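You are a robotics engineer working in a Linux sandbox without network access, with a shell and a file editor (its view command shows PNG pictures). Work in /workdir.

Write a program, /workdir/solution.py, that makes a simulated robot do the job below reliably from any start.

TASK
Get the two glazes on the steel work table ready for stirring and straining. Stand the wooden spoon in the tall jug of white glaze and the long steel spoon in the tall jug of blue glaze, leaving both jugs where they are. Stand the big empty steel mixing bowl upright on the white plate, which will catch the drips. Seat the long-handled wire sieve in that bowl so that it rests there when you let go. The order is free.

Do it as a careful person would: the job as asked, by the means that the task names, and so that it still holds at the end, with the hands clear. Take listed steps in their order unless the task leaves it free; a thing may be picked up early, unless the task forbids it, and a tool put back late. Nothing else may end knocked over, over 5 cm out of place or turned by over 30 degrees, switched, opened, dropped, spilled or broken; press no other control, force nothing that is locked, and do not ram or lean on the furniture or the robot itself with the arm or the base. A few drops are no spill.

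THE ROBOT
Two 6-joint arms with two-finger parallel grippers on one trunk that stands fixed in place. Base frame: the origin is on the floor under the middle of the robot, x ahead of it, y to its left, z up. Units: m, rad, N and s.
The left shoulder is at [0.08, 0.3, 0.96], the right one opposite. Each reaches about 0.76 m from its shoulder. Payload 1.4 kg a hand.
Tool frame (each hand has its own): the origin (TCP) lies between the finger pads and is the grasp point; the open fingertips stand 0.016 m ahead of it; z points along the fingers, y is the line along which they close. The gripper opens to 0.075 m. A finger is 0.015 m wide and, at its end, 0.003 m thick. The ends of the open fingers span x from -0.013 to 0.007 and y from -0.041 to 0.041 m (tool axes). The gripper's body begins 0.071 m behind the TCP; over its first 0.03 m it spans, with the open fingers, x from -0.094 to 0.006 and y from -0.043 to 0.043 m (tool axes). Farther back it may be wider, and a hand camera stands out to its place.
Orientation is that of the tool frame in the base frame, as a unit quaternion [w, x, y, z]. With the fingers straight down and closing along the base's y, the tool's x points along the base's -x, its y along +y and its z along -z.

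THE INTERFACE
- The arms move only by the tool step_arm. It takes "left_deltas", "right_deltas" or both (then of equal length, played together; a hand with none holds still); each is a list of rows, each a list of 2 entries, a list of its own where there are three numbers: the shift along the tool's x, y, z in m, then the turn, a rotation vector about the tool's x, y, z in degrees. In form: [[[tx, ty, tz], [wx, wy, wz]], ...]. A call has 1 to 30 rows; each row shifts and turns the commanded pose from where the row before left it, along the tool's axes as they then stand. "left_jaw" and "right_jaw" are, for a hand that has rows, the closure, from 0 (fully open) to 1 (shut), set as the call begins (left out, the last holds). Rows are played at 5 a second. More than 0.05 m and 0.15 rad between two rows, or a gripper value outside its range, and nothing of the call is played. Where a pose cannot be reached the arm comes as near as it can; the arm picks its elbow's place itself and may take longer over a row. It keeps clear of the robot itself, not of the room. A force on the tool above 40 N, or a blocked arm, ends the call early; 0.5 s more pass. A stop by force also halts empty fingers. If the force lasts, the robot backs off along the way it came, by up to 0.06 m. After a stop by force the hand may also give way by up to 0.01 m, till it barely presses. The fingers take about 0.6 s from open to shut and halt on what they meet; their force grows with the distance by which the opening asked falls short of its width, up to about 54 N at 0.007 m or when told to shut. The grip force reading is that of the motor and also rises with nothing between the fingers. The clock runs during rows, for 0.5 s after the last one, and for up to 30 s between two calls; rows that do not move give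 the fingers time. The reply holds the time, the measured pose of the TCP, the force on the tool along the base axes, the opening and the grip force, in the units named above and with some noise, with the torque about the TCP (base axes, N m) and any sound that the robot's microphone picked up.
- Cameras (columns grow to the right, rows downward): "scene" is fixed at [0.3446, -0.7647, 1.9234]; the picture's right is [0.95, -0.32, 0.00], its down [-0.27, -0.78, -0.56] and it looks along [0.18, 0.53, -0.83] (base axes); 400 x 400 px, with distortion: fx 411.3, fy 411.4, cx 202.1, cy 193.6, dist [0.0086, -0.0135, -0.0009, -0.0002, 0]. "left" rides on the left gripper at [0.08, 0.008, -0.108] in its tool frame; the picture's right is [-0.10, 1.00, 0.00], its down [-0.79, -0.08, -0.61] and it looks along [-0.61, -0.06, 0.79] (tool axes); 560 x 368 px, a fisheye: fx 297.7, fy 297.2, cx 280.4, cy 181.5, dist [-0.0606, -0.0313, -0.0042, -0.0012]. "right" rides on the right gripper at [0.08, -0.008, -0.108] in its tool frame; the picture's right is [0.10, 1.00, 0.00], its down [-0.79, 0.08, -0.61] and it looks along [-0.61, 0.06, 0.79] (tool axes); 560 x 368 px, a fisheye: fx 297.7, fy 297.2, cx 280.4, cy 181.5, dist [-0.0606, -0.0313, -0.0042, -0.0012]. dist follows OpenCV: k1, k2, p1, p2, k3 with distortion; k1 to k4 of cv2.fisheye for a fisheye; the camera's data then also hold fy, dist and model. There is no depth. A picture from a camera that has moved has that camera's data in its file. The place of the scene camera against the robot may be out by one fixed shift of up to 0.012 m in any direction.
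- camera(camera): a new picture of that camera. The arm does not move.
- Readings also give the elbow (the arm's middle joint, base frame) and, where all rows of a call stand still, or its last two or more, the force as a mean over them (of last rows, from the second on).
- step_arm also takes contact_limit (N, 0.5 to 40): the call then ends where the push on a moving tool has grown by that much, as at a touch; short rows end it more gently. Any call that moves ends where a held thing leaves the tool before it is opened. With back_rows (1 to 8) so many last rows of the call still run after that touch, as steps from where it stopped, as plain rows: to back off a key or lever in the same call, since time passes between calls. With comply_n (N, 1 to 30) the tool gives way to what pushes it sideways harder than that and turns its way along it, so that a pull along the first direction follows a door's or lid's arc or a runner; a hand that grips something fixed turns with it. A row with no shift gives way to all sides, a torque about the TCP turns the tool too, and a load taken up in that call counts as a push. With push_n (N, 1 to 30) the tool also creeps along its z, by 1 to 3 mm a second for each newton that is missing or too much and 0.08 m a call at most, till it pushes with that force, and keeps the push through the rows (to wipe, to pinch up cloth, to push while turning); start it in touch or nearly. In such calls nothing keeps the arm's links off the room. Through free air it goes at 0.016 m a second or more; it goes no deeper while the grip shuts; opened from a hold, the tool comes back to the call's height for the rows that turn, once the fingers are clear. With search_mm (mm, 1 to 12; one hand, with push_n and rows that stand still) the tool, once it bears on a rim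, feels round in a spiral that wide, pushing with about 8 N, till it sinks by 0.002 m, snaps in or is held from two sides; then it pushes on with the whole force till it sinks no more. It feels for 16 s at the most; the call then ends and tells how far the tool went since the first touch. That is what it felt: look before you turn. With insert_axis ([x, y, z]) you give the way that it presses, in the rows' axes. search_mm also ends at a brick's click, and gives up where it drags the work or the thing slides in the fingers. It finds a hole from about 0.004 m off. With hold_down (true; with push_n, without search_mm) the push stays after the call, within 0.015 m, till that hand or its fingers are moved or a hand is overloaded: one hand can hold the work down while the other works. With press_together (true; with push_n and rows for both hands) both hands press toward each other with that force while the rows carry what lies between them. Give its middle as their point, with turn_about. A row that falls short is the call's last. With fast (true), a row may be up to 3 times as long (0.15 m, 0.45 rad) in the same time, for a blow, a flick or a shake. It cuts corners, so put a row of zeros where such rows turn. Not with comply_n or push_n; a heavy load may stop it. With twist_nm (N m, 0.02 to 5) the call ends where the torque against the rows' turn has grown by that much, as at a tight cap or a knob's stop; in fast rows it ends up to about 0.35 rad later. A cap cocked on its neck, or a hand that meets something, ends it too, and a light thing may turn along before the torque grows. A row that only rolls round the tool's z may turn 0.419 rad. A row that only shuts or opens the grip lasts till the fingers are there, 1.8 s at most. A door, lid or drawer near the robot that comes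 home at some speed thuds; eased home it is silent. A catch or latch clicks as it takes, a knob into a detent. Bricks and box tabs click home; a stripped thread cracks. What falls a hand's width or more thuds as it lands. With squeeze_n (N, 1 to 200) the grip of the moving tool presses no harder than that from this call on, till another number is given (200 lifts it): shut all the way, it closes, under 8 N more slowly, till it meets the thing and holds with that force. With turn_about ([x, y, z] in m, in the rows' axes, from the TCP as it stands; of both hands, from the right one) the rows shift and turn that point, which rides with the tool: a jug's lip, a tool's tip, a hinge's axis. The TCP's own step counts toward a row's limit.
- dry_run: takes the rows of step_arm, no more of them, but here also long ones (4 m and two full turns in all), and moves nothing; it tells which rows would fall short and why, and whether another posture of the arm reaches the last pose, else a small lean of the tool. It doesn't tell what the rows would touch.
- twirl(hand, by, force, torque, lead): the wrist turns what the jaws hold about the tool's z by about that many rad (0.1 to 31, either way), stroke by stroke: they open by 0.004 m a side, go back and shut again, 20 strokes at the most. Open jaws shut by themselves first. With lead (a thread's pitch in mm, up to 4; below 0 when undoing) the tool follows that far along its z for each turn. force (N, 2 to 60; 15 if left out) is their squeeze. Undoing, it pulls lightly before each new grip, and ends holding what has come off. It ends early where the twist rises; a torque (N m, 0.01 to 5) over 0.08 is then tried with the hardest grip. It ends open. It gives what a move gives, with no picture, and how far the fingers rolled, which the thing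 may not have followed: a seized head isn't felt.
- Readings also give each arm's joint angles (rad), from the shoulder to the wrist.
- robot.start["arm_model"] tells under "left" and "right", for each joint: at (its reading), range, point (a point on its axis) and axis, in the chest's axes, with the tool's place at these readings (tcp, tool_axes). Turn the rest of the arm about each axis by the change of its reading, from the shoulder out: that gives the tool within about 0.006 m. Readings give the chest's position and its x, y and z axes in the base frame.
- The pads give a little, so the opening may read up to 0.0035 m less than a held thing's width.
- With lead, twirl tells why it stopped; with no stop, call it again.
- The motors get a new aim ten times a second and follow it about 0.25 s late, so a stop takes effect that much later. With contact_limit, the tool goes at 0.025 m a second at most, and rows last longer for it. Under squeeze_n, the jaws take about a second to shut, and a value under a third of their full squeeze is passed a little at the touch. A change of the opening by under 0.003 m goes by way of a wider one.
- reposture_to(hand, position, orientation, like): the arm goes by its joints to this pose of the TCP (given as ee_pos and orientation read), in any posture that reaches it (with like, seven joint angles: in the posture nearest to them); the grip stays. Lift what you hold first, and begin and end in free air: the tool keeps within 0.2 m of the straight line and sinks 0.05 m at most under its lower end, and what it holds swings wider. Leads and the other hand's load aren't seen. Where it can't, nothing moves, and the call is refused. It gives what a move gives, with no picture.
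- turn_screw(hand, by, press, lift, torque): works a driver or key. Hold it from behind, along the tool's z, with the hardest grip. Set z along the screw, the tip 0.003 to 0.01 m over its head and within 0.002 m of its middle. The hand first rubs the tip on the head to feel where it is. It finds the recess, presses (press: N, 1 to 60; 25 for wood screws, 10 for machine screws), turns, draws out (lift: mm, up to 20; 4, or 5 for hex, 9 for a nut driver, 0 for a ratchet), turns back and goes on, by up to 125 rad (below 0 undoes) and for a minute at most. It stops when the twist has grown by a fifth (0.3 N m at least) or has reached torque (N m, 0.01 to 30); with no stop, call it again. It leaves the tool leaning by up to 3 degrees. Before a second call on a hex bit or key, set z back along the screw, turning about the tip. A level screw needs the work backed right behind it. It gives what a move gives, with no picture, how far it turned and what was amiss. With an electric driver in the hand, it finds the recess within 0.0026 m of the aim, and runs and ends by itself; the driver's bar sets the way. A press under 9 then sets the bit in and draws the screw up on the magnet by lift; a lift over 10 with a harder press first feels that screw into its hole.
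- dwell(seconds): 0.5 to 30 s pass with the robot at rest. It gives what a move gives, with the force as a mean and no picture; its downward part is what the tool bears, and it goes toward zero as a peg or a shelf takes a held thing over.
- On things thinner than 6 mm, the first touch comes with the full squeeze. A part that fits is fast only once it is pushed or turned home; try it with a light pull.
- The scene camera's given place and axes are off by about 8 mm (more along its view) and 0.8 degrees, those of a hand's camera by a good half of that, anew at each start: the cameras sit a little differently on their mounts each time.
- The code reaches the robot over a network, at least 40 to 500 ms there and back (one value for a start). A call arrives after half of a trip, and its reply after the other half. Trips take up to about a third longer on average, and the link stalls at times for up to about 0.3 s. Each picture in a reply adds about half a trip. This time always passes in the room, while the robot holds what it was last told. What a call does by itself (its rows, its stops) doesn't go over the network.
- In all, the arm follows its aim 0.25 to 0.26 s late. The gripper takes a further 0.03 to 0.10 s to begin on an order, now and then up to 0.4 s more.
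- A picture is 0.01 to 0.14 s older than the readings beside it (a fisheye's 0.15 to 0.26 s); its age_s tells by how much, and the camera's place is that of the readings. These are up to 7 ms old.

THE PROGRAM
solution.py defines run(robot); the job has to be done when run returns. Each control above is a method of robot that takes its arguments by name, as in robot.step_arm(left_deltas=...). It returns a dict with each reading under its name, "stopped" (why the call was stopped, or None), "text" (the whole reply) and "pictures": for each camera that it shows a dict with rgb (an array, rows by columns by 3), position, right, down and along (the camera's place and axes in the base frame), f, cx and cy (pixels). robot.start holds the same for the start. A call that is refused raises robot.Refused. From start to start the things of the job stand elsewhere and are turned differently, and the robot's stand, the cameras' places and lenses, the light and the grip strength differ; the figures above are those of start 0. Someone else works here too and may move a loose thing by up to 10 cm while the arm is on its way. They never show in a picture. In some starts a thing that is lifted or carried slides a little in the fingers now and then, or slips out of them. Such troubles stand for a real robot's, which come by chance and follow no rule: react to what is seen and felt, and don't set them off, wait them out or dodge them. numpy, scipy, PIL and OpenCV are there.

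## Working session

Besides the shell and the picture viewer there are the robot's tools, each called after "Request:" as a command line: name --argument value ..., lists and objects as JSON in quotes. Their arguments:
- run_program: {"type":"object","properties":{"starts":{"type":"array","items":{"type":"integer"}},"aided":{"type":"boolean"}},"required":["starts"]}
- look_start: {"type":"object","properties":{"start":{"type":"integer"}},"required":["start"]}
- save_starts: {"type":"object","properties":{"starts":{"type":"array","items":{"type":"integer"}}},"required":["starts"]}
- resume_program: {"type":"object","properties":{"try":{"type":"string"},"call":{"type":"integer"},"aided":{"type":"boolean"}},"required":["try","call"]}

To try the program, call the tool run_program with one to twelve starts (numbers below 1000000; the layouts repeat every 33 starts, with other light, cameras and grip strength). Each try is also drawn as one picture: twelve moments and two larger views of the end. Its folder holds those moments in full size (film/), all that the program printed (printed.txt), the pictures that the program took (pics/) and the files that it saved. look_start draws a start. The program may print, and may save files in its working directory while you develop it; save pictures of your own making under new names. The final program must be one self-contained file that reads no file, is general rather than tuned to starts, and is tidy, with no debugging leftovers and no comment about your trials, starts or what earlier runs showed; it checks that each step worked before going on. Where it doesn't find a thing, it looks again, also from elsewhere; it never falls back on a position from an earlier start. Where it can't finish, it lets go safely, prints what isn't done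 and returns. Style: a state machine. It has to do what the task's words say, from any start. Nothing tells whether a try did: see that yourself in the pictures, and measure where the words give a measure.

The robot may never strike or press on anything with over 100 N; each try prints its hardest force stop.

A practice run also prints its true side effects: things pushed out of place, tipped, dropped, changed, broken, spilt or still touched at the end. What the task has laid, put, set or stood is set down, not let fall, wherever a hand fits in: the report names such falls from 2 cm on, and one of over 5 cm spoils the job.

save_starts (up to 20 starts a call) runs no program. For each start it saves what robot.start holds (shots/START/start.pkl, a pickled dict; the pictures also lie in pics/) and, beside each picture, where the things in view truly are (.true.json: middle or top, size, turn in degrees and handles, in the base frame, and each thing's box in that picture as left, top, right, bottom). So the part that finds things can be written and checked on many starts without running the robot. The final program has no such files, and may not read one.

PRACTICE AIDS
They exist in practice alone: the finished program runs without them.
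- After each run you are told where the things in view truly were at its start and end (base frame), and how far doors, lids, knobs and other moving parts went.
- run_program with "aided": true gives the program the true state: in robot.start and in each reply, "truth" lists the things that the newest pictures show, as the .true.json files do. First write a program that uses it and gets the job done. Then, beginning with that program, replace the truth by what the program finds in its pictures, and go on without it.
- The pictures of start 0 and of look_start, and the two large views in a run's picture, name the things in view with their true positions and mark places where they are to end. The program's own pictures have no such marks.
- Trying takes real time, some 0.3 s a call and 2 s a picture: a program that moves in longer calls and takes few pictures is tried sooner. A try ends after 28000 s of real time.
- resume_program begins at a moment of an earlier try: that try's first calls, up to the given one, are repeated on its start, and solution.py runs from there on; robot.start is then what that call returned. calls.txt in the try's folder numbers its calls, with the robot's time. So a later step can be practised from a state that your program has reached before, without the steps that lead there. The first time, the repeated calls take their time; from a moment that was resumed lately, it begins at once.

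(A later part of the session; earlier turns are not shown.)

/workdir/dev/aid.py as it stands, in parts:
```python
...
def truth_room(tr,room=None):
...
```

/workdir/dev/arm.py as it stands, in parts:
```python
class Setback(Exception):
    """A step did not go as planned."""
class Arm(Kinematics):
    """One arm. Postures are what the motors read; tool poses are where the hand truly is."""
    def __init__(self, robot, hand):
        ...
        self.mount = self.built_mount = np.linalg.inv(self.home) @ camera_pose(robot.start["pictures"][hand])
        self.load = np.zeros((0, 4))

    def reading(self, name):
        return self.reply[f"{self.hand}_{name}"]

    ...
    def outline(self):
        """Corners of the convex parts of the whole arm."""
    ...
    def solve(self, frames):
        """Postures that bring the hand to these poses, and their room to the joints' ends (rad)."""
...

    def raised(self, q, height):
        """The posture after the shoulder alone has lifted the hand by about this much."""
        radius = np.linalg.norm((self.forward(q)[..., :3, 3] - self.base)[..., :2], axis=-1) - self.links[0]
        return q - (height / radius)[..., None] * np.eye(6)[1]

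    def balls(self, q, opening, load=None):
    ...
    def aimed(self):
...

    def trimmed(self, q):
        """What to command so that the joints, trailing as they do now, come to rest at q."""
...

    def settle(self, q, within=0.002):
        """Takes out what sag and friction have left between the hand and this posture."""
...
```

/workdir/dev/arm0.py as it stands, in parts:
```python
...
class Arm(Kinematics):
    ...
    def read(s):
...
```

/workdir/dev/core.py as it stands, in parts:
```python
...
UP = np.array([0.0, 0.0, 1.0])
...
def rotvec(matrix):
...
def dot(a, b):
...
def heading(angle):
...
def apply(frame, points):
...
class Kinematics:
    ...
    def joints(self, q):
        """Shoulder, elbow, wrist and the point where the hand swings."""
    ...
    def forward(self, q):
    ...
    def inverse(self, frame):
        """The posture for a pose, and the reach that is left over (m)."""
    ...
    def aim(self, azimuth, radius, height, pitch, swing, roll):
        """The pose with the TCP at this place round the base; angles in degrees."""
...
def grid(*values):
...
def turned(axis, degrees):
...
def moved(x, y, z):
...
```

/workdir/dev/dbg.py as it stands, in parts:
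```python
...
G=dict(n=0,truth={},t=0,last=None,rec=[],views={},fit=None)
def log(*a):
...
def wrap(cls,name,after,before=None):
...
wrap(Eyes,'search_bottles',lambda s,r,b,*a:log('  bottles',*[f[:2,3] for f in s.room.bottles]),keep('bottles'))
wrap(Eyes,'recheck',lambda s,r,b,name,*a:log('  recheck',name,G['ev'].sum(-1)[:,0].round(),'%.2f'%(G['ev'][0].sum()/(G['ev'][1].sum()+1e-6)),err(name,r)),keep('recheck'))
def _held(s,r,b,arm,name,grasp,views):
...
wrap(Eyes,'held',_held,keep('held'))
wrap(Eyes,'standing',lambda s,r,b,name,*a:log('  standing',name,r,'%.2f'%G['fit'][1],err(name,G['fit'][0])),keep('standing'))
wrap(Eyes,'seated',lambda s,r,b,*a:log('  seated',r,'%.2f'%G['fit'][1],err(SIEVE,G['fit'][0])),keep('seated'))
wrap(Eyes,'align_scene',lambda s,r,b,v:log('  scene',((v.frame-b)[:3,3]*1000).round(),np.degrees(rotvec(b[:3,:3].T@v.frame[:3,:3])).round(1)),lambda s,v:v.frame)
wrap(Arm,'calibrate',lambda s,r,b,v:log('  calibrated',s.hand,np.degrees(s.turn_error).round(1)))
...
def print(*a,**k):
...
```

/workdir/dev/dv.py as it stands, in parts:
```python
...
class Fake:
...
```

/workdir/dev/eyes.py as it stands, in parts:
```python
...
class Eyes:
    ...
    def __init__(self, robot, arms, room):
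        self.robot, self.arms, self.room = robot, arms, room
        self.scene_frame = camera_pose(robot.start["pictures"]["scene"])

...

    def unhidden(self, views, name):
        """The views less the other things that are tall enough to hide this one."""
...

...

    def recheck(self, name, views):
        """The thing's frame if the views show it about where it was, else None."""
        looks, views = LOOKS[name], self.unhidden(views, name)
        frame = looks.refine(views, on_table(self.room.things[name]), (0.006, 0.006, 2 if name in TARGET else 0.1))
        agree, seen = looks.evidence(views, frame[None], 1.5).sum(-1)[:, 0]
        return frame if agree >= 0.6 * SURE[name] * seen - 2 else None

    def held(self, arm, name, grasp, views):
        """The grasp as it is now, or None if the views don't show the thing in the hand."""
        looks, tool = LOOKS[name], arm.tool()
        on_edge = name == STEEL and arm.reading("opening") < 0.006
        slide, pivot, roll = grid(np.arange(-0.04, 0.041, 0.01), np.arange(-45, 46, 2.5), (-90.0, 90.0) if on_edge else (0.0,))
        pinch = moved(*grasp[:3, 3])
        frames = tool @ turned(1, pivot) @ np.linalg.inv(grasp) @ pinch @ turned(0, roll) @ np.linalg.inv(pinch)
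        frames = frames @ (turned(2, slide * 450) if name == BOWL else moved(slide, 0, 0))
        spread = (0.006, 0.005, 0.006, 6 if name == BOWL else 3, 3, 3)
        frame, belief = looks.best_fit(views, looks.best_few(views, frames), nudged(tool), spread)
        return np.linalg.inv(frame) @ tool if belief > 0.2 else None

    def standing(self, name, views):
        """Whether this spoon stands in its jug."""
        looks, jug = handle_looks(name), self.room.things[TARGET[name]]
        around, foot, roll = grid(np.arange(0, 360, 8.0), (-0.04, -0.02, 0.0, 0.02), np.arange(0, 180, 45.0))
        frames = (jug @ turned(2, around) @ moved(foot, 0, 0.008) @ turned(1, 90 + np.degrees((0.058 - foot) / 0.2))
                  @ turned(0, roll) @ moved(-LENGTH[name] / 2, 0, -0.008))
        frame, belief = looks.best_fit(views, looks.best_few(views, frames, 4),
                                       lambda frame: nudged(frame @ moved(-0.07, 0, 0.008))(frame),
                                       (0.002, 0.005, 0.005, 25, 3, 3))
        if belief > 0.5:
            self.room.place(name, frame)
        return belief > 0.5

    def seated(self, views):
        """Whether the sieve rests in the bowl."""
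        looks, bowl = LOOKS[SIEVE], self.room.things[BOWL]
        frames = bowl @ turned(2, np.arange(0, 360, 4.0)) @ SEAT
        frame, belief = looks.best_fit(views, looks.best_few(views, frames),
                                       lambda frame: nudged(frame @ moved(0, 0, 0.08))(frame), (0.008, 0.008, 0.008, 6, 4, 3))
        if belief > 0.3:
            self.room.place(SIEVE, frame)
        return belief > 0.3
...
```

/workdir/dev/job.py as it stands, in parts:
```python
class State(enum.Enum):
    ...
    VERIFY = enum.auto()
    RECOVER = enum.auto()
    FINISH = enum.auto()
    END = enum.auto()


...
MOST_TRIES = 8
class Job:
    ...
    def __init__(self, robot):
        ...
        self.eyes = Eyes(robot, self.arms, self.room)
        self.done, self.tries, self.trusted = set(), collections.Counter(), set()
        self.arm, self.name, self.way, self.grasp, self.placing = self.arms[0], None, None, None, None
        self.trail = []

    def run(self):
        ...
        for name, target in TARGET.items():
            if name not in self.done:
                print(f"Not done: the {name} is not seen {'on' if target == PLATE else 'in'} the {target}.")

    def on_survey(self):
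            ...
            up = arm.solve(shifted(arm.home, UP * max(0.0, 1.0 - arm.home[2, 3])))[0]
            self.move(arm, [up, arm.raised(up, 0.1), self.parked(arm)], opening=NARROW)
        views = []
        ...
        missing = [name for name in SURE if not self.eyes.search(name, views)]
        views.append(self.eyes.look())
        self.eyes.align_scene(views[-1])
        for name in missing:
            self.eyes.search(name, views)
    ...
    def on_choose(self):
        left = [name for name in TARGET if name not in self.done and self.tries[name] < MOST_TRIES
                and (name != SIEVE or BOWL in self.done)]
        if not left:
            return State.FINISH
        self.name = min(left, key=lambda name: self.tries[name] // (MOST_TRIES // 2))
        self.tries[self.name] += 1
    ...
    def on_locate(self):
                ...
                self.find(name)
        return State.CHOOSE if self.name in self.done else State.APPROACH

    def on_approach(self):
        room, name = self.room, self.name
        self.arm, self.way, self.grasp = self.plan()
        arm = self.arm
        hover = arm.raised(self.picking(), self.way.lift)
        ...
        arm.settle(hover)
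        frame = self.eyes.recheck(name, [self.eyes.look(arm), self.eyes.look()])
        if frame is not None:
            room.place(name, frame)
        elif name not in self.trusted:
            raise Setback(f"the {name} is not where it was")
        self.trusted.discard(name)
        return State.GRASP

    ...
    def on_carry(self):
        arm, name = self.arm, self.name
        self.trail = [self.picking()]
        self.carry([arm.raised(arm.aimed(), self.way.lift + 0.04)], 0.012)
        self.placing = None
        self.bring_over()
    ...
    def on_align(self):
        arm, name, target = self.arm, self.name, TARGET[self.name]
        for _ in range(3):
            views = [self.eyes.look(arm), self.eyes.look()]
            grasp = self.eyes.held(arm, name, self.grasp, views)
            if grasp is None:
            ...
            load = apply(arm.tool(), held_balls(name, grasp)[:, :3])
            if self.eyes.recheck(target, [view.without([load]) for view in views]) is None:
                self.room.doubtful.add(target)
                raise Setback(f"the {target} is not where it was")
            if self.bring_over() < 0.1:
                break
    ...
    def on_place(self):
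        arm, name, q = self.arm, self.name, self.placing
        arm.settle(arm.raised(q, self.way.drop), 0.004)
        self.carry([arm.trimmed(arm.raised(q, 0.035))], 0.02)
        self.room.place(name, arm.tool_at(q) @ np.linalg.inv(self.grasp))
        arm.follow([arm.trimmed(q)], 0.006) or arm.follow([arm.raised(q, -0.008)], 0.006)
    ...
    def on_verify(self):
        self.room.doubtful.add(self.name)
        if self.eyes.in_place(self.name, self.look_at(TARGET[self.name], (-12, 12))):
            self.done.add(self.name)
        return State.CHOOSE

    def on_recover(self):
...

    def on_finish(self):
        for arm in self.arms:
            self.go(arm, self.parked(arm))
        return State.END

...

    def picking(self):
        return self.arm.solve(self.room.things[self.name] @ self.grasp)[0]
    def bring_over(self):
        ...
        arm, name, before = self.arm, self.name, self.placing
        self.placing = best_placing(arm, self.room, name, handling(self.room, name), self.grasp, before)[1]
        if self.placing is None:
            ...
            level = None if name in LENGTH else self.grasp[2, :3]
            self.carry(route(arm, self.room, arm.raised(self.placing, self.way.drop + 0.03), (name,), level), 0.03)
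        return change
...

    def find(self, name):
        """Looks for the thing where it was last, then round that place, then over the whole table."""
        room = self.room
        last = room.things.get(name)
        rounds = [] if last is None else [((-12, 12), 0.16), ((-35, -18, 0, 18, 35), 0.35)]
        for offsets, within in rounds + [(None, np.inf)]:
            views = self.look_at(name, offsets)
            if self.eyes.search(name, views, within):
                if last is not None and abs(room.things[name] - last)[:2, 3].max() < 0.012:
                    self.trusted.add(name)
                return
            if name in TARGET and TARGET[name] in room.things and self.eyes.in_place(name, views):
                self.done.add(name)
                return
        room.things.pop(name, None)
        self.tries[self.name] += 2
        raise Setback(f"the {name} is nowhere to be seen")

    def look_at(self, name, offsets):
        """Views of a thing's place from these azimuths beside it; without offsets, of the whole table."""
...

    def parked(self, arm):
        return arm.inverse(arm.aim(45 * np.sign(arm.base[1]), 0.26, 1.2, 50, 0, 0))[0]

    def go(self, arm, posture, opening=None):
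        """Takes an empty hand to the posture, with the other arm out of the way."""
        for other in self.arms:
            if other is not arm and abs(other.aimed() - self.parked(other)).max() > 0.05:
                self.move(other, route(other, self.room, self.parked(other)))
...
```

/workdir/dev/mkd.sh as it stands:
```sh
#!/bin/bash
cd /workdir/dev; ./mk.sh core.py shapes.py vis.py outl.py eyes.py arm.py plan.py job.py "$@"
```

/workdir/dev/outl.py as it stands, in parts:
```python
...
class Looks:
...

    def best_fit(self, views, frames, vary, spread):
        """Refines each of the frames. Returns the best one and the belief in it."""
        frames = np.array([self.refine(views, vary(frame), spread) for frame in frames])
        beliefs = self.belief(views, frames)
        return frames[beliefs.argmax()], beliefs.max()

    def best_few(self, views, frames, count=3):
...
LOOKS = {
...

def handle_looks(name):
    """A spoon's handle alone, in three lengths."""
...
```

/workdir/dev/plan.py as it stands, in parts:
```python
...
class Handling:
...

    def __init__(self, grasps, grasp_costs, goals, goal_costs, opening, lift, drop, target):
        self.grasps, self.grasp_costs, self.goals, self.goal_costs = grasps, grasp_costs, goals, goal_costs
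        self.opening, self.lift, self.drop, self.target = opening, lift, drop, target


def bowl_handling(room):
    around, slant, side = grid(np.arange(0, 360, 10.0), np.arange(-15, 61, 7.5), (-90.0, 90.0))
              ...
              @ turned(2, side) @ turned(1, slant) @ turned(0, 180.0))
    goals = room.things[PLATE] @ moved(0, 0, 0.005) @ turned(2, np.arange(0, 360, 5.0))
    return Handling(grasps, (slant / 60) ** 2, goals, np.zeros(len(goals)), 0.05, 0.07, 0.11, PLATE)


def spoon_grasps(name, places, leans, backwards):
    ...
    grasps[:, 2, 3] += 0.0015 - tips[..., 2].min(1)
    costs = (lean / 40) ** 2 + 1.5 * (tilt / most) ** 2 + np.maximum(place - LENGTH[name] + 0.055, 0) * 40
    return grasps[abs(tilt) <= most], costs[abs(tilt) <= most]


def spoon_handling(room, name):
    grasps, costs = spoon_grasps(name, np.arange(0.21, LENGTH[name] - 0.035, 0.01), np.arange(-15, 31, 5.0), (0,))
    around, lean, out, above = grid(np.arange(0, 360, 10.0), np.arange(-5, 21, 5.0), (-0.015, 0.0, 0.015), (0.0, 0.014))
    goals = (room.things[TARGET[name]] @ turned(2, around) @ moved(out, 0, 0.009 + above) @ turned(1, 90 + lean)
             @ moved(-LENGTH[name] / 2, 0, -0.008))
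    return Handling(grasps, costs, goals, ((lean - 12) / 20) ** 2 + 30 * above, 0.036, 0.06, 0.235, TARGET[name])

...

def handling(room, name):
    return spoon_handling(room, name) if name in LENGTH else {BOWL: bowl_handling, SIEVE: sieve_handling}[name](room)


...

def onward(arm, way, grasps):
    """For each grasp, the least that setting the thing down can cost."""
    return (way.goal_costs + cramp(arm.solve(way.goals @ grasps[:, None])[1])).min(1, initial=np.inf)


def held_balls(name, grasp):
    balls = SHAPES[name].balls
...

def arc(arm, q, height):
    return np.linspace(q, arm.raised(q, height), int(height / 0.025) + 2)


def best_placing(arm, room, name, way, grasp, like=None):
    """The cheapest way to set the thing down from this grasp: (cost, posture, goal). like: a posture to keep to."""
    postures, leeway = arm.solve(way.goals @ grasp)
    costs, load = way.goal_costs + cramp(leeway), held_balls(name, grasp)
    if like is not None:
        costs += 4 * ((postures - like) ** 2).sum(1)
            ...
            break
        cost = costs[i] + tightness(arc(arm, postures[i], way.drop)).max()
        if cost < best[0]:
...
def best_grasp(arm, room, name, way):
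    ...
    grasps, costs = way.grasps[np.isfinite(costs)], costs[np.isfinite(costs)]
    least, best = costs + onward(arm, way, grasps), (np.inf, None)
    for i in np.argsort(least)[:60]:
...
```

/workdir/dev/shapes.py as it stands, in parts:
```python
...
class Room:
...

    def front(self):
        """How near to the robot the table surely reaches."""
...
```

```bash
cd /workdir/dev; mkdir -p bak13; cp core.py shapes.py vis.py outl.py eyes.py arm.py plan.py job.py dbg.py bak13/; python3 - <<'E'
def sub(f,a,b,n=1):
    s=open(f).read(); assert s.count(a)>=1,(f,a); open(f,'w').write(s.replace(a,b) if n==0 else s.replace(a,b,n))
# ---- arm
sub('arm.py','''        self.load = np.zeros((0, 4))
''','''        self.load = np.zeros((0, 4))
        side = np.sign(self.base[1])
        self.parked = np.radians([64 * side, 2, 52, 64, -68 * side, 64 * side])
''')
sub('arm.py','''    def raised(self, q, height):
        """The posture after the shoulder alone has lifted the hand by about this much."""
        radius = np.linalg.norm((self.forward(q)[..., :3, 3] - self.base)[..., :2], axis=-1) - self.links[0]
        return q - (height / radius)[..., None] * np.eye(6)[1]
''','''    def raised(self, q, height, elbow=0.0):
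        """The posture after the shoulder has lifted the hand by about this much, with this share left to the elbow."""
        levers = dot(self.forward(q)[..., None, :3, 3] - self.joints(q)[..., :2, :], heading(q[..., :1]))
        return q - (height * np.array([1 - elbow, elbow]) / np.maximum(levers, 0.1)) @ np.eye(6)[1:3]
''')
sub('arm.py','''    def trimmed(self, q):''','''    def is_parked(self):
        return abs(self.aimed() - self.parked).max() < 0.05

    def trimmed(self, q):''')
# ---- plan
sub('plan.py','''    def __init__(self, grasps, grasp_costs, goals, goal_costs, opening, lift, drop, target):
        self.grasps, self.grasp_costs, self.goals, self.goal_costs = grasps, grasp_costs, goals, goal_costs
        self.opening, self.lift, self.drop, self.target = opening, lift, drop, target
''','''    def __init__(self, grasps, grasp_costs, goals, goal_costs, opening, lift, drop, target, elbow=0.0):
        self.grasps, self.grasp_costs, self.goals, self.goal_costs = grasps, grasp_costs, goals, goal_costs
        self.opening, self.lift, self.drop, self.target, self.elbow = opening, lift, drop, target, elbow

    def above(self, arm, q):
        """The posture from which the thing is lowered to q."""
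        return arm.raised(q, self.drop, self.elbow)

    def placings(self, arm, grasp):
        """For each goal, the posture and its cost."""
        postures, leeway = arm.solve(self.goals @ grasp)
        return postures, self.goal_costs + cramp(np.minimum(leeway, arm.leeway(self.above(arm, postures)) - 0.05))
''')
sub('plan.py','def bowl_handling(room):','def bowl_handling(room, loose):')
sub('plan.py','''    goals = room.things[PLATE] @ moved(0, 0, 0.005) @ turned(2, np.arange(0, 360, 5.0))
    return Handling(grasps, (slant / 60) ** 2, goals, np.zeros(len(goals)), 0.05, 0.07, 0.11, PLATE)
''','''    yaw, x, y = grid(np.arange(0, 360, 5.0), *[np.arange(-12, 13, 4.0) if loose else (0.0,)] * 2)
    tilt = np.hypot(x, y)
    goals = room.things[PLATE] @ moved(0, 0, 0.005 + 0.001 * tilt) @ turned(0, x) @ turned(1, y) @ turned(2, yaw)
    return Handling(grasps, (slant / 60) ** 2, goals, (tilt / 6) ** 2, 0.05, 0.07, 0.11, PLATE)
''')
sub('plan.py','''    costs = (lean / 40) ** 2 + 1.5 * (tilt / most) ** 2 + np.maximum(place - LENGTH[name] + 0.055, 0) * 40
    return grasps[abs(tilt) <= most], costs[abs(tilt) <= most]
''','''    return grasps[abs(tilt) <= most], ((lean / 40) ** 2 + 1.5 * (tilt / most) ** 2)[abs(tilt) <= most]
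''')
sub('plan.py','''def spoon_handling(room, name):
    grasps, costs = spoon_grasps(name, np.arange(0.21, LENGTH[name] - 0.035, 0.01), np.arange(-15, 31, 5.0), (0,))
    around, lean, out, above = grid(np.arange(0, 360, 10.0), np.arange(-5, 21, 5.0), (-0.015, 0.0, 0.015), (0.0, 0.014))
''','''def spoon_handling(room, name, loose):
    places, best = {WOODEN: ((0.23, 0.24, 0.25, 0.26), 0.25), STEEL: ((0.21, 0.22, 0.23), 0.222)}[name]
    grasps, costs = spoon_grasps(name, places, np.arange(-15, 31, 5.0), (0,))
    costs += ((LENGTH[name] / 2 - grasps[:, 0, 3] - best) / 0.018) ** 2
    around, lean, out, above = grid(np.arange(0, 360, 10.0), np.arange(-5, 21, 5.0), (-0.015, 0.0, 0.015),
                                    (0.0, 0.008, 0.016) if loose else (0.0,))
''')
sub('plan.py','''((lean - 12) / 20) ** 2 + 30 * above, 0.036, 0.06, 0.235, TARGET[name])''','''((lean - 12) / 20) ** 2 + 60 * above, 0.036, 0.06, 0.235, TARGET[name], 0.5)''')
sub('plan.py','''def handling(room, name):
    return spoon_handling(room, name) if name in LENGTH else {BOWL: bowl_handling, SIEVE: sieve_handling}[name](room)
''','''def handling(room, name, loose=False):
    """loose: with goals that allow for a thing that has shifted in the fingers."""
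    if name in LENGTH:
        return spoon_handling(room, name, loose)
    return bowl_handling(room, loose) if name == BOWL else sieve_handling(room)
''')
sub('plan.py','''def onward(arm, way, grasps):
    """For each grasp, the least that setting the thing down can cost."""
    return (way.goal_costs + cramp(arm.solve(way.goals @ grasps[:, None])[1])).min(1, initial=np.inf)


''','')
sub('plan.py','''def arc(arm, q, height):
    return np.linspace(q, arm.raised(q, height), int(height / 0.025) + 2)


''','')
sub('plan.py','''    postures, leeway = arm.solve(way.goals @ grasp)
    costs, load = way.goal_costs + cramp(leeway), held_balls(name, grasp)
''','''    (postures, costs), load = way.placings(arm, grasp), held_balls(name, grasp)
''')
sub('plan.py','''tightness(arc(arm, postures[i], way.drop)).max()''','''tightness(np.linspace(postures[i], way.above(arm, postures[i]), int(way.drop / 0.025) + 2)).max()''')
sub('plan.py','''costs + onward(arm, way, grasps), (np.inf, None)''','''costs + way.placings(arm, grasps[:, None])[1].min(1, initial=np.inf), (np.inf, None)''')
# ---- shapes
sub('shapes.py','''    def front(self):''','''    def settled(self, name):
        """Whether this thing was last seen where the task wants it."""
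        if name in self.doubtful or name not in self.things or TARGET[name] not in self.things:
            return False
        frame, target = self.things[name], self.things[TARGET[name]]
        point, within = {BOWL: (0.0, 0.025), SIEVE: (0.06 * UP, 0.05)}.get(name, ((0.05, 0, 0), 0.065))
        off = apply(frame, np.zeros((1, 3)) + point)[0] - target[:3, 3]
        return np.linalg.norm(off[:2]) < within and (name not in LENGTH or frame[2, 0] < -0.7)

    def front(self):''')
# ---- outl
sub('outl.py','''    def best_fit(self, views, frames, vary, spread):
        """Refines each of the frames. Returns the best one and the belief in it."""
        frames = np.array([self.refine(views, vary(frame), spread) for frame in frames])
        beliefs = self.belief(views, frames)
        return frames[beliefs.argmax()], beliefs.max()
''','''    def best_fit(self, views, frames, vary, spread, favour=1.0):
        """Refines each of the frames. Returns the best one and the belief in it; the first counts favour times."""
        frames = np.array([self.refine(views, vary(frame), spread) for frame in frames])
        beliefs = self.belief(views, frames)
        best = 0 if favour * beliefs[0] >= beliefs.max() else beliefs.argmax()
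        return frames[best], beliefs[best]
''')
s=open('outl.py').read(); i=s.index('def handle_looks')
s=s[:i]+'''def handle_parts(name, count):
    """The edges of a spoon's handle in so many lengths, from its end."""
    probes = LOOKS[name].probes[LOOKS[name].parts[:, 0] > 0]
    return np.array_split(probes[np.argsort(probes[:, 0])], count)


HELD_LOOKS = {**LOOKS, STEEL: Looks([*handle_parts(STEEL, 2), wires(oval(0.094, 0.04, 0.028, 0.012))])}
STANDING_LOOKS = {name: Looks(handle_parts(name, 4)[:3]) for name in LENGTH}
'''
open('outl.py','w').write(s)
# ---- eyes
s=open('eyes.py').read(); i=s.index("        self.scene_frame = camera_pose"); j=s.index("    def unhidden")
s=s[:i]+'''        self.corrections = collections.defaultdict(lambda: np.eye(4))

    def look(self, arm=None):
        """A new view from this arm's camera, or else from the scene camera."""
        camera = arm.hand if arm else "scene"
        picture = self.robot.camera(camera=camera)["pictures"][camera]
        view = arm.view(picture) if arm else View(picture)
        if not arm or arm.is_parked():
            view.frame = view.frame @ self.corrections[arm]
        return view.without([part for other in self.arms if other is not arm for part in other.outline()])

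    def watch(self):
        """Views from the scene camera and from the arms that are parked."""
        return [self.look(arm) for arm in (None, *self.arms) if not arm or arm.is_parked()]

    def align(self, arm=None):
        """Finds how the scene camera or a parked one truly sits, from the things already found. Returns its view."""
        view, parts = self.look(arm), []
        for name, frame in self.room.things.items():
            probes = LOOKS[name].probes
            parts.append(np.hstack([apply(frame, probes[:, :3]), apply(frame, probes[:, 3:6]), probes[:, 6:]]))
        looks, vary = Looks(parts), nudged(view.frame)
        pitch, yaw = grid(*[np.arange(-3, 3.1, 0.3)] * 2)
        guesses = looks.best_few([view], vary(np.eye(4))(np.column_stack([np.zeros((len(yaw), 3)), pitch, yaw, 0 * yaw])))
        spread = (0.003, 0.003, 0.003, 0.3, 0.3, 0.8) if arm else (0.006, 0.006, 0.012, 0.3, 0.3, 0.8)
        errors = np.array([looks.refine([view], vary(guess), spread, (3.0, 1.5, 1.5)) for guess in guesses])
        correction = np.linalg.inv(errors[looks.match([view], errors, 1.5).argmax()] @ view.frame) @ view.frame
        self.corrections[arm], view.frame, view.fields = correction, view.frame @ correction, {}
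        return view

'''+s[j:]
i=s.index("    def recheck"); 
s=s[:i]+'''    def recheck(self, name, views):
        """The thing's frame if the views show it about where it was, and nowhere else more clearly; else None."""
        looks, views, last = LOOKS[name], self.unhidden(views, name), self.room.things[name]
        x, y = grid(*[np.arange(-0.108, 0.11, 0.006)] * 2)
        frames = np.array([looks.refine(views, on_table(frame), (0.006, 0.006, 2 if name in TARGET else 0.1))
                           for frame in (last, *looks.best_few(views, moved(x, y, 0) @ last, 2))])
        agree, seen = looks.evidence(views, frames, 1.5).sum(-1)
        match = agree / (seen + 0.3 * len(looks.probes))
        elsewhere = np.linalg.norm((frames - last)[:, :3, 3], axis=1) > 0.02
        if agree[0] < 0.6 * SURE[name] * seen[0] - 2 or (elsewhere & (match > 1.15 * match[0] + 0.05)).any():
            return None
        return frames[0]

    def held(self, arm, name, grasp, views):
        """The grasp as it is now, or None if the views don't show the thing in the hand."""
        looks, tool, pinch = HELD_LOOKS[name], arm.tool(), moved(*grasp[:3, 3])
        frame = tool @ np.linalg.inv(grasp)
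        if name == BOWL:
            x, y, yaw = grid(*[np.arange(-27, 28, 3.0)] * 2, (-6.0, 0.0, 6.0))
            frames = frame @ pinch @ turned(0, x) @ turned(1, y) @ turned(2, yaw) @ np.linalg.inv(pinch)
        else:
            on_edge = name == STEEL and arm.reading("opening") < 0.006 and abs(grasp[1, 1]) > 0.7
            slide, pivot, roll = grid(np.arange(-0.04, 0.041, 0.01), np.arange(-45, 46, 2.5), (-90.0, 90.0) if on_edge else (0.0,))
            frames = tool @ turned(1, pivot) @ np.linalg.inv(grasp) @ pinch @ turned(0, roll) @ np.linalg.inv(pinch)
            frames = frames @ moved(slide, 0, 0)
        frame, belief = looks.best_fit(views, [frame, *looks.best_few(views, frames)], nudged(tool),
                                       (0.006, 0.005, 0.006, 3, 3, 3), 1.1)
        return np.linalg.inv(frame) @ tool if belief > 0.2 else None

    def standing(self, name, views):
        """Seeks this spoon in its jug."""
        looks, jug = STANDING_LOOKS[name], self.room.things[TARGET[name]]
        around, foot, roll = grid(np.arange(0, 360, 8.0), (-0.04, -0.02, 0.0, 0.02), np.arange(0, 180, 45.0))
        frames = (jug @ turned(2, around) @ moved(foot, 0, 0.008) @ turned(1, 90 + np.degrees((0.058 - foot) / 0.2))
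                  @ turned(0, roll) @ moved(-LENGTH[name] / 2, 0, -0.008))
        frame, belief = looks.best_fit(views, looks.best_few(views, frames, 4),
                                       lambda frame: nudged(frame @ moved(-0.07, 0, 0.008))(frame),
                                       (0.002, 0.005, 0.005, 25, 3, 3))
        if belief > 0.45:
            self.room.place(name, frame)

    def seated(self, views):
        """Seeks the sieve in the bowl."""
        looks, bowl = LOOKS[SIEVE], self.room.things[BOWL]
        frames = bowl @ turned(2, np.arange(0, 360, 4.0)) @ SEAT
        frame, belief = looks.best_fit(views, looks.best_few(views, frames),
                                       lambda frame: nudged(frame @ moved(0, 0, 0.08))(frame), (0.008, 0.008, 0.008, 6, 4, 3))
        if belief > 0.3:
            self.room.place(SIEVE, frame)

    def check(self, name, views):
        """Seeks the thing where the task wants it, in views of that place. It stays doubtful if it isn't seen."""
        self.room.doubtful.add(name)
        if name in LENGTH:
            self.standing(name, views)
        elif self.search(BOWL, views, 0.2) and name == SIEVE:
            self.seated(views)
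'''
open('eyes.py','w').write(s)
# ---- job
f='job.py'
sub(f,'''    RECOVER = enum.auto()
''','''    RECOVER = enum.auto()
    REVIEW = enum.auto()
''')
sub(f,'''        self.done, self.tries, self.trusted = set(), collections.Counter(), set()
''','''        self.tries, self.queried, self.reviewed = collections.Counter(), {}, False
''')
sub(f,"if name not in self.done:\n                print","if not self.room.settled(name):\n                print")
sub(f,"[up, arm.raised(up, 0.1), self.parked(arm)]","[up, arm.raised(up, 0.1), arm.inverse(arm.aim(45 * np.sign(arm.base[1]), 0.26, 1.2, 50, 0, 0))[0]]")
sub(f,'''        views.append(self.eyes.look())
        self.eyes.align_scene(views[-1])
''','''        views.append(self.eyes.align())
        for arm in self.arms:
            self.eyes.align(arm)
''')
sub(f,'''        left = [name for name in TARGET if name not in self.done and self.tries[name] < MOST_TRIES
                and (name != SIEVE or BOWL in self.done)]
        if not left:
            return State.FINISH
''','''        left = [name for name in TARGET if not self.room.settled(name) and self.tries[name] < MOST_TRIES
                and (name != SIEVE or self.room.settled(BOWL))]
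        if not left:
            return State.FINISH if self.reviewed else State.REVIEW
''')
sub(f,'''        return State.CHOOSE if self.name in self.done else State.APPROACH
''','''        if self.room.settled(self.name) or (self.name == SIEVE and not self.room.settled(BOWL)):
            return State.CHOOSE
        return State.APPROACH
''')
sub(f,'''        room, name = self.room, self.name
        self.arm, self.way, self.grasp = self.plan()
''','''        self.arm, self.way, self.grasp = self.plan()
''')
sub(f,'''        frame = self.eyes.recheck(name, [self.eyes.look(arm), self.eyes.look()])
        if frame is not None:
            room.place(name, frame)
        elif name not in self.trusted:
            raise Setback(f"the {name} is not where it was")
        self.trusted.discard(name)
''','''        self.room.place(self.name, self.confirm(self.name, [self.eyes.look(arm), self.eyes.look()]))
''')
sub(f,'''        self.trail = [self.picking()]
''','''        self.trail = [self.picking()]
        self.room.doubtful.add(name)
''')
sub(f,'''        arm, name, target = self.arm, self.name, TARGET[self.name]
''','''        arm, name = self.arm, self.name
''')
sub(f,'''            views = [self.eyes.look(arm), self.eyes.look()]
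            grasp = self.eyes.held''','''            views = self.eyes.watch() + ([] if name == BOWL else [self.eyes.look(arm)])
            grasp = self.eyes.held''')
sub(f,'''            if self.eyes.recheck(target, [view.without([load]) for view in views]) is None:
                self.room.doubtful.add(target)
                raise Setback(f"the {target} is not where it was")
''','''            self.confirm(TARGET[name], [view.without([load]) for view in views])
''')
sub(f,'''        arm.settle(arm.raised(q, self.way.drop), 0.004)
        self.carry([arm.trimmed(arm.raised(q, 0.035))], 0.02)
''','''        arm.settle(self.way.above(arm, q), 0.004)
        self.carry([arm.trimmed(arm.raised(q, 0.035, self.way.elbow))], 0.02)
''')
sub(f,'''        self.room.doubtful.add(self.name)
        if self.eyes.in_place(self.name, self.look_at(TARGET[self.name], (-12, 12))):
            self.done.add(self.name)
        return State.CHOOSE
''','''        self.room.doubtful.add(self.name)
        self.eyes.check(self.name, self.look_at(TARGET[self.name], (-12, 12)))
        return State.CHOOSE
''')
sub(f,'''    def on_finish(self):
        for arm in self.arms:
            self.go(arm, self.parked(arm))
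''','''    def on_review(self):
        self.reviewed = True
        settled = [name for name in TARGET if self.room.settled(name)]
        views = self.look_at(BLUE, (-25, 0, 25)) if settled else []
        for name in settled:
            self.eyes.check(name, views)
        return State.CHOOSE

    def on_finish(self):
        for arm in self.arms:
            self.go(arm, arm.parked)
''')
sub(f,'''    def picking(self):''','''    def confirm(self, name, views):
        """The thing's frame. Where it seems to have been moved it is sought anew, but only once for each place."""
        last, frame = self.room.things[name], self.eyes.recheck(name, views)
        if frame is None and np.linalg.norm(last[:3, 3] - self.queried.get(name, np.inf)) > 0.012:
            self.queried[name] = last[:3, 3]
            self.room.doubtful.add(name)
            raise Setback(f"the {name} is not where it was")
        return last if frame is None else frame

    def picking(self):''')
sub(f,"handling(self.room, name), self.grasp, before)","handling(self.room, name, True), self.grasp, before)")
sub(f,"arm.raised(self.placing, self.way.drop + 0.03), (name,), level)","arm.raised(self.way.above(arm, self.placing), 0.03), (name,), level)")
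s=open(f).read(); i=s.index("    def find(self"); j=s.index("    def look_at")
s=s[:i]+'''    def find(self, name):
        """Looks for the thing where it was last, then round that place, then over the whole table."""
        room, target = self.room, TARGET.get(name)
        rounds = [((-12, 12), 0.16), ((-35, -18, 0, 18, 35), 0.35)] if name in room.things else []
        for offsets, within in rounds + [(None, np.inf)]:
            views = self.look_at(name, offsets)
            if self.eyes.search(name, views, within):
                return
            if target in room.things and (offsets is None or np.linalg.norm(room.things[name] - room.things[target], axis=0)[3] < 0.2):
                self.eyes.check(name, views)
                if room.settled(name):
                    return
        room.things.pop(name, None)
        self.tries[self.name] += 2
        raise Setback(f"the {name} is nowhere to be seen")

'''+s[j:]
s=s.replace('''    def parked(self, arm):
        return arm.inverse(arm.aim(45 * np.sign(arm.base[1]), 0.26, 1.2, 50, 0, 0))[0]

''','').replace("abs(other.aimed() - self.parked(other)).max() > 0.05","not other.is_parked()").replace("self.parked(other)","other.parked").replace("self.parked(arm)","arm.parked")
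open(f,'w').write(s)
# ---- dbg
f='dbg.py'
sub(f,'''wrap(Eyes,'align_scene',lambda s,r,b,v:log('  scene',((v.frame-b)[:3,3]*1000).round(),np.degrees(rotvec(b[:3,:3].T@v.frame[:3,:3])).round(1)),lambda s,v:v.frame)''',
 '''wrap(Eyes,'align',lambda s,r,b,arm=None:log('  aligned',r.camera,(s.corrections[arm][:3,3]*1000).round(),np.degrees(rotvec(s.corrections[arm][:3,:3])).round(1)))''')
sub(f,'''G['ev'].sum(-1)[:,0].round(),'%.2f'%(G['ev'][0].sum()/(G['ev'][1].sum()+1e-6))''','''G['ev'].sum(-1).T.round().ravel(),'%.2f'%(G['ev'][0,0].sum()/(G['ev'][1,0].sum()+1e-6))''')
sub(f,"log('  standing',name,r,","log('  standing',name,")
sub(f,"log('  seated',r,","log('  seated',")
E
cat p1.py; cat aid.py | head -30
```

```text
from dv import *
import sys
for s in map(int,sys.argv[1:]):
    st,tr=load(s); room=truth_room(tr); R=Arm(Fake(st),'right'); L=Arm(Fake(st),'left')
    if PLATE not in room.things: room.place(PLATE,moved(.465,.11,.9))
    for name,arm,mk in ((BOWL,R,lambda:bowl_handling(room)),(WOODEN,R,lambda:spoon_handling(room,WOODEN)),(STEEL,R,lambda:spoon_handling(room,STEEL)),(SIEVE,L,lambda:sieve_handling(room))):
      for k in range(2):
        t=time.time(); way=mk(); c,g=best_grasp(arm,room,name,way); tag=''
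        if c>4 and name!=BOWL: print('  direct',c)
        if c>4 and name!=BOWL: way=turning_handling(arm,room,name,way); c,g=best_grasp(arm,room,name,way); tag='TURN'
        F=room.things[name]
        if g is None: print(s,name,'NONE',F[:2,3],np.degrees(bearing(F[:3,0])).round()); break
        c2,q,goal=best_placing(arm,room,name,way,g); q0=arm.solve(F@g)[0]
        print(s,name,tag,'%.2f %.2f'%(c,c2),F[:2,3],np.degrees(bearing(F[:3,0])).round(),(g[:3,3]*1000).round(),g[:3,2].round(2),g[0,0].round(1),np.degrees(q0).round(),np.degrees(q).round(),goal[:2,3],np.degrees(bearing(goal[:3,0])).round(),'%.1fs'%(time.time()-t))
        if not tag: break
        room.place(name,goal)
      if name==BOWL: room.place(BOWL,room.things[PLATE]@moved(0,0,.005))
      elif name in LENGTH: room.place(name,room.things[TARGET[name]]@turned(2,np.degrees(bearing(goal[:3,2])-bearing(room.things[TARGET[name]][:3,0])))@moved(-0.03,0,0.009)@turned(1,115.0)@moved(-LENGTH[name]/2,0,0))
NAMES={'steel mixing bowl':(BOWL,0),'white plate':(PLATE,0),'sieve':(SIEVE,-0.061),'wooden spoon':(WOODEN,0),'serving spoon':(STEEL,0),'white glaze jug':(WHITE,0.0185),'blue glaze jug':(BLUE,0.0185)}
def truth_frame(t):
    n,off=NAMES[t['name']]
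    z=t['foot_top_z'][0] if n==BOWL and t['tilt']<10 else TABLE
    return pose([*t['centre'][:2],z],rot([0,0,np.radians(t['yaw'])]))@moved(off,0,0)
def truth_room(tr,room=None):
    room=room or Room()
    for k,t in tr.items():
        if k in NAMES: room.place(NAMES[k][0],truth_frame(t))
    if not room.bottles and 'teal gel colour' in tr:
        c=np.array(tr['teal gel colour']['centre'])
        room.bottles=[moved(c[0]+dx,c[1]+dy,TABLE) for dx,dy in ((0,0),(.012,-.052),(0,-.104))]
    return room
```

```bash
cd /workdir/dev; python3 - <<'E'
s=open('job.py').read(); i=s.index("    def find(self"); j=s.index("    def look_at")
s=s[:i]+'''    def find(self, name):
        """Looks for the thing where it was last, then round that place, then over the whole table."""
        room, target = self.room, self.room.things.get(TARGET.get(name))
        rounds = [((-12, 12), 0.16), ((-35, -18, 0, 18, 35), 0.35)] if name in room.things else []
        for offsets, within in rounds + [(None, np.inf)]:
            views = self.look_at(name, offsets)
            if self.eyes.search(name, views, within):
                return
            if target is not None and (offsets is None or np.linalg.norm((room.things[name] - target)[:2, 3]) < 0.15):
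                self.eyes.check(name, views)
                if room.settled(name):
                    return
        room.things.pop(name, None)
        self.tries[self.name] += 2
        raise Setback(f"the {name} is nowhere to be seen")

'''+s[j:]
open('job.py','w').write(s)
s=open('p1.py').read()
s=s.replace("bowl_handling(room)","handling(room,BOWL)").replace("spoon_handling(room,WOODEN)","handling(room,WOODEN)").replace("spoon_handling(room,STEEL)","handling(room,STEEL)").replace("c>4","c>2.5")
open('p1.py','w').write(s)
E
OMP_NUM_THREADS=1 python3 p1.py 0 5 27 32 1 | cut -c1-200
```

```text
0 mixing bowl  0.60 0.04 [ 0.65 -0.45] 90.0 [ 60. 105. 108.] [ 0.54 -0.48 -0.69] -0.7 [-20.  33.  47.  78.  42. -76.] [ 47.  37.  43.  62.  28. -48.] [0.52 0.16] 130.0 0.2s
0 wooden spoon  0.15 0.01 [ 0.46 -0.43] 90.0 [-100.    0.   19.] [-0.26 -0.   -0.97] 1.0 [-30.  43.  44.  85. -13.  59.] [ 17. -21. 139. -54. -11.  -5.] [ 0.47 -0.22] 5.0 1.4s
  direct 6.411999306452456
0 steel spoon TURN 1.74 1.41 [ 0.52 -0.45] 90.0 [-26.   0.  20.] [ 0.   -0.1  -0.99] -1.0 [ -17.   44.   45.   86.    2. -107.] [-11.  44.  44.  86.  -2. -71.] [ 0.52 -0.41] 60.0 2.1s
0 steel spoon  0.40 0.17 [ 0.52 -0.41] 60.0 [-86.   0.  20.] [ 0.26 -0.   -0.97] 1.0 [-35.  44.  47.  90.  15.  85.] [29. -5. 98.  7. -3.  0.] [ 0.51 -0.06] 26.0 0.3s
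  direct inf
0 sieve TURN 0.97 0.43 [0.48 0.42] 95.0 [200.   0.  59.] [ 0.41 -0.16 -0.9 ] -0.9 [ 37.  44.  36.  79.  15. -57.] [  37.   14.   79.   82.   26. -104.] [0.48 0.42] 140.0 0.3s
0 sieve  0.00 0.00 [0.48 0.42] 140.0 [165.   0.  62.] [-0.72 -0.   -0.69] 0.7 [ 51.  21.  74.  86. -46.  91.] [-8. -1. 77. 82. -8. 20.] [0.48 0.18] 150.0 0.0s
5 mixing bowl  0.91 0.15 [ 0.7  -0.45] 90.0 [ 78.  93. 108.] [ 0.53 -0.61 -0.6 ] -0.6 [-16.  38.  44.  61.  43. -58.] [ 45.  42.  38.  52.  28. -38.] [0.56 0.16] 130.0 0.2s
5 wooden spoon  0.60 0.01 [ 0.51 -0.43] 90.0 [-100.    0.   21.] [-0.26 -0.1  -0.96] 1.0 [-28.  51.  31.  86. -10.  62.] [ 10.  -9. 131. -57.   2.  -0.] [ 0.52 -0.22] 5.0 0.7s
  direct inf
5 steel spoon TURN 6.14 3.54 [ 0.57 -0.45] 90.0 [-1.  0. 24.] [ 0.34 -0.24 -0.91] -0.9 [ -20.   56.   22.   95.   24. -111.] [-10.  55.  24.  77.   8. -56.] [ 0.61 -0.41] 45.0 1.7s
5 steel spoon  0.49 0.17 [ 0.61 -0.41] 45.0 [-86.   0.  20.] [ 0.26 -0.   -0.97] 1.0 [-28.  53.  32.  91.  14. 107.] [25.  4. 89.  7.  1. -0.] [ 0.56 -0.06] 26.0 0.1s
5 sieve  0.00 0.00 [0.63 0.5 ] 178.0 [165.   0.  62.] [-0.72 -0.   -0.69] 0.7 [ 34.  15.  86.  39. -25.  27.] [-7. 10. 65. 83. -9. 21.] [0.53 0.18] 150.0 0.0s
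27 mixing bowl  0.65 0.08 [ 0.66 -0.53] -3.0 [-41. 114. 108.] [ 0.71  0.1  -0.69] -0.6 [-13.  38.  43.  54.  13. -30.] [ 48.  19.  70.  53.  28. -47.] [0.47 0.11] 80.0 0.2s
27 wooden spoon  0.10 0.01 [ 0.41 -0.48] 90.0 [-100.    0.   18.] [-0.17 -0.   -0.98] 1.0 [-40.  42.  46.  85.  -8.  49.] [ 29. -33. 141. -46. -41. -18.] [ 0.42 -0.26] -15.0 1.5s
  direct inf
27 steel spoon TURN 2.15 1.16 [ 0.67 -0.4 ] -3.0 [-76.   0.  19.] [ 0.5   0.   -0.87] -0.9 [-11.  45.  45.  61.   4.  -7.] [-29.  40.  51.  78.  28. -69.] [ 0.55 -0.44] 42.0 1.7s
27 steel spoon  0.33 0.17 [ 0.55 -0.44] 42.0 [-86.   0.  20.] [ 0.26 -0.   -0.97] 1.0 [-35.  39.  56.  81.  15. 103.] [ 24. -20. 110.  10.   2.  -0.] [ 0.46 -0.11] 26.0 0.3s
27 sieve  0.00 0.00 [0.54 0.44] -180.0 [165.   0.  62.] [-0.72 -0.   -0.69] 0.7 [ 32. -11. 113.  36. -22.  23.] [-14.  -6.  82.  83. -10.  24.] [0.43 0.14] 140.0 0.0s
32 mixing bowl NONE [ 0.65 -0.33] 2.0
32 wooden spoon  0.10 0.01 [ 0.41 -0.28] 90.0 [-100.    0.   18.] [-0.17 -0.   -0.98] 1.0 [-15.  20.  80.  77. -10.  75.] [ 47. -18. 133. -48. -30. -12.] [ 0.42 -0.07] 15.0 1.8s
  direct inf
32 steel spoon TURN 1.61 1.04 [ 0.65 -0.2 ] 2.0 [-51.   0.  19.] [ 0.5   0.   -0.87] -0.9 [11. 47. 41. 63. -4.  8.] [ -8.  44.  45.  80.  28. -67.] [ 0.57 -0.28] 62.0 1.9s
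32 steel spoon  0.33 0.17 [ 0.57 -0.28] 62.0 [-86.   0.  20.] [ 0.26 -0.   -0.97] 1.0 [-17.  41.  53.  83.  15. 101.] [ 48.   6.  87.   7. -12.   2.] [0.46 0.08] 36.0 0.3s
32 sieve  0.00 0.00 [0.54 0.64] -180.0 [165.   0.  62.] [-0.72 -0.   -0.69] 0.7 [ 56.  22.  74.  53. -37.  46.] [  3. -18.  92.  84.  -1.   3.] [0.42 0.31] 180.0 0.0s
1 mixing bowl  1.46 0.45 [ 0.7 -0.4] 90.0 [ 60. 105. 108.] [ 0.7  -0.52 -0.49] -0.5 [-16.  37.  48.  62.  55. -66.] [ 47.  48.  33.  43.  31. -33.] [0.56 0.21] 120.0 0.1s
1 wooden spoon  0.25 0.01 [ 0.51 -0.38] 90.0 [-100.    0.   20.] [-0.26 -0.05 -0.96] 1.0 [-22.  47.  37.  87. -13.  67.] [ 14.  -7. 128. -57.   4.   1.] [ 0.52 -0.17] 15.0 1.0s
  direct inf
1 steel spoon TURN 3.18 1.62 [ 0.57 -0.4 ] 90.0 [-1.  0. 23.] [ 0.17 -0.25 -0.95] -1.0 [ -11.   44.   43.   79.   13. -100.] [ -3.  44.  44.  74.   2. -64.] [ 0.57 -0.36] 60.0 1.8s
1 steel spoon  0.48 0.17 [ 0.57 -0.36] 60.0 [-86.   0.  20.] [ 0.26 -0.   -0.97] 1.0 [-26.  49.  39.  91.  15.  94.] [32. 10. 83.  7. -6.  1.] [ 0.56 -0.01] 26.0 0.2s
1 sieve  0.05 0.00 [0.54 0.51] 147.0 [165.   0.  62.] [-0.72 -0.   -0.69] 0.7 [ 53.  38.  49.  90. -46.  85.] [-4.  6. 70. 82. -6. 15.] [0.52 0.23] 160.0 0.0s
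```

```bash
cd /workdir/dev; cat > t4.py <<'E'
from dv import *
st,tr=load(32); room=truth_room(tr); arm=Arm(Fake(st),'right')
for n,f in room.things.items(): print(n,f[:3,3])
name=BOWL; way=handling(room,BOWL)
own = SHAPES[name].distance(apply(way.grasps, HAND_BODY[:, :3]).reshape(-1, 3), True)
c0 = way.grasp_costs + crowding((own.reshape(-1, len(HAND_BODY)) - HAND_BODY[:, 3]).min(1) + 0.005)
c1 = picking_costs(arm, room, name, way, room.things[name] @ way.grasps)
c2=way.placings(arm, way.grasps[:, None])[1].min(1)
print(np.isfinite([c0,c1,c2,c0+c1,c0+c1+c2]).sum(1))
for i in np.argsort(c0+c1+c2)[:6]: print(c0[i],c1[i],c2[i],best_placing(arm,room,name,way,way.grasps[i])[0], np.degrees(way.placings(arm,way.grasps[i])[0][way.placings(arm,way.grasps[i])[1].argmin()]))
E
OMP_NUM_THREADS=1 python3 t4.py
```

```text
wooden spoon [ 0.41 -0.28  0.9 ]
white jug [ 0.44 -0.07  0.9 ]
steel spoon [ 0.65 -0.2   0.9 ]
blue jug [0.46 0.09 0.9 ]
mixing bowl [ 0.65 -0.33  0.9 ]
sieve [0.54 0.64 0.9 ]
plate [0.47 0.31 0.9 ]
[792 110   0 110   0]
0.0625 inf inf inf [  67.25   71.42    0.    113.64  -18.44 -113.5 ]
0.0625 inf inf inf [ 57.22  73.53   0.   124.88   6.25  57.8 ]
0.015625 inf inf inf [  66.03   71.13    0.    116.75  -11.71 -113.95]
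0.015625 inf inf inf [ 58.37  72.63   0.   121.77   0.17  59.14]
0.0 inf inf inf [  64.75   71.03    0.    119.81   -5.09 -114.77]
0.0 inf inf inf [ 59.6   71.88   0.   118.75  -6.04  60.15]
```

```bash
cd /workdir/dev; python3 - <<'E'
s=open('plan.py').read()
s=s.replace('''        return postures, self.goal_costs + cramp(np.minimum(leeway, arm.leeway(self.above(arm, postures)) - 0.05))''','''        over = arm.raised(postures, self.drop + 0.03, self.elbow)
        return postures, self.goal_costs + cramp(np.minimum(leeway, arm.leeway(over)))''')
open('plan.py','w').write(s)
E
OMP_NUM_THREADS=1 python3 t4.py; OMP_NUM_THREADS=1 python3 p1.py 32 | cut -c1-200
```

```text
wooden spoon [ 0.41 -0.28  0.9 ]
white jug [ 0.44 -0.07  0.9 ]
steel spoon [ 0.65 -0.2   0.9 ]
blue jug [0.46 0.09 0.9 ]
mixing bowl [ 0.65 -0.33  0.9 ]
sieve [0.54 0.64 0.9 ]
plate [0.47 0.31 0.9 ]
[792 110  72 110  16]
1.0118470123389522 0.0 1.0140827939336803 1.3732305468283954 [ 58.7   55.24  20.49  48.16  29.57 -32.34]
1.0118470123389525 0.0 1.0140827939336803 1.3028374550637973 [ 58.7   55.24  20.49  48.16  29.57 -32.34]
1.0118470123389525 0.0 1.0140827939336803 1.3042243477380022 [ 58.7   55.24  20.49  48.16  29.57 -32.34]
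1.0118470123389525 0.0 1.0140827939336954 1.2774455772357252 [ 58.7   55.24  20.49  48.16  29.57 -32.34]
1.0118470123389525 0.0 1.0140827939336954 1.3623001486101012 [ 58.7   55.24  20.49  48.16  29.57 -32.34]
1.0118470123389525 0.0 1.0140827939336954 1.2300242243760284 [ 58.7   55.24  20.49  48.16  29.57 -32.34]
32 mixing bowl  2.24 1.23 [ 0.65 -0.33] 2.0 [-60. 105. 108.] [ 0.8   0.34 -0.49] -0.3 [  4.  18.  83.  20.  19. -25.] [ 60.  56.  19.  47.  24. -28.] [0.47 0.31] 65.0 0.4s
32 wooden spoon  0.10 0.01 [ 0.41 -0.28] 90.0 [-100.    0.   18.] [-0.17 -0.   -0.98] 1.0 [-15.  20.  80.  77. -10.  75.] [ 47. -18. 133. -48. -30. -12.] [ 0.42 -0.07] 15.0 1.9s
  direct inf
32 steel spoon TURN 1.60 1.04 [ 0.65 -0.2 ] 2.0 [-51.   0.  19.] [ 0.5   0.   -0.87] -0.9 [11. 47. 41. 63. -4.  8.] [ -8.  44.  45.  80.  28. -67.] [ 0.57 -0.28] 62.0 1.8s
32 steel spoon  0.33 0.17 [ 0.57 -0.28] 62.0 [-86.   0.  20.] [ 0.26 -0.   -0.97] 1.0 [-17.  41.  53.  83.  15. 101.] [ 48.   6.  87.   7. -12.   2.] [0.46 0.08] 36.0 0.3s
32 sieve  0.00 0.00 [0.54 0.64] -180.0 [165.   0.  62.] [-0.72 -0.   -0.69] 0.7 [ 56.  22.  74.  53. -37.  46.] [ 19. -12.  86.  87. -14.  37.] [0.42 0.33] 160.0 0.0s
```

```bash
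cd /workdir/dev; cat mkd.sh; ./mkd.sh dbg.py; python3 -c "import ast;ast.parse(open('../solution.py').read())"; python3 -m pyflakes ../solution.py 2>&1 | head
```

```text
#!/bin/bash
cd /workdir/dev; ./mk.sh core.py shapes.py vis.py outl.py eyes.py arm.py plan.py job.py "$@"
python3.13: No module named pyflakes
```

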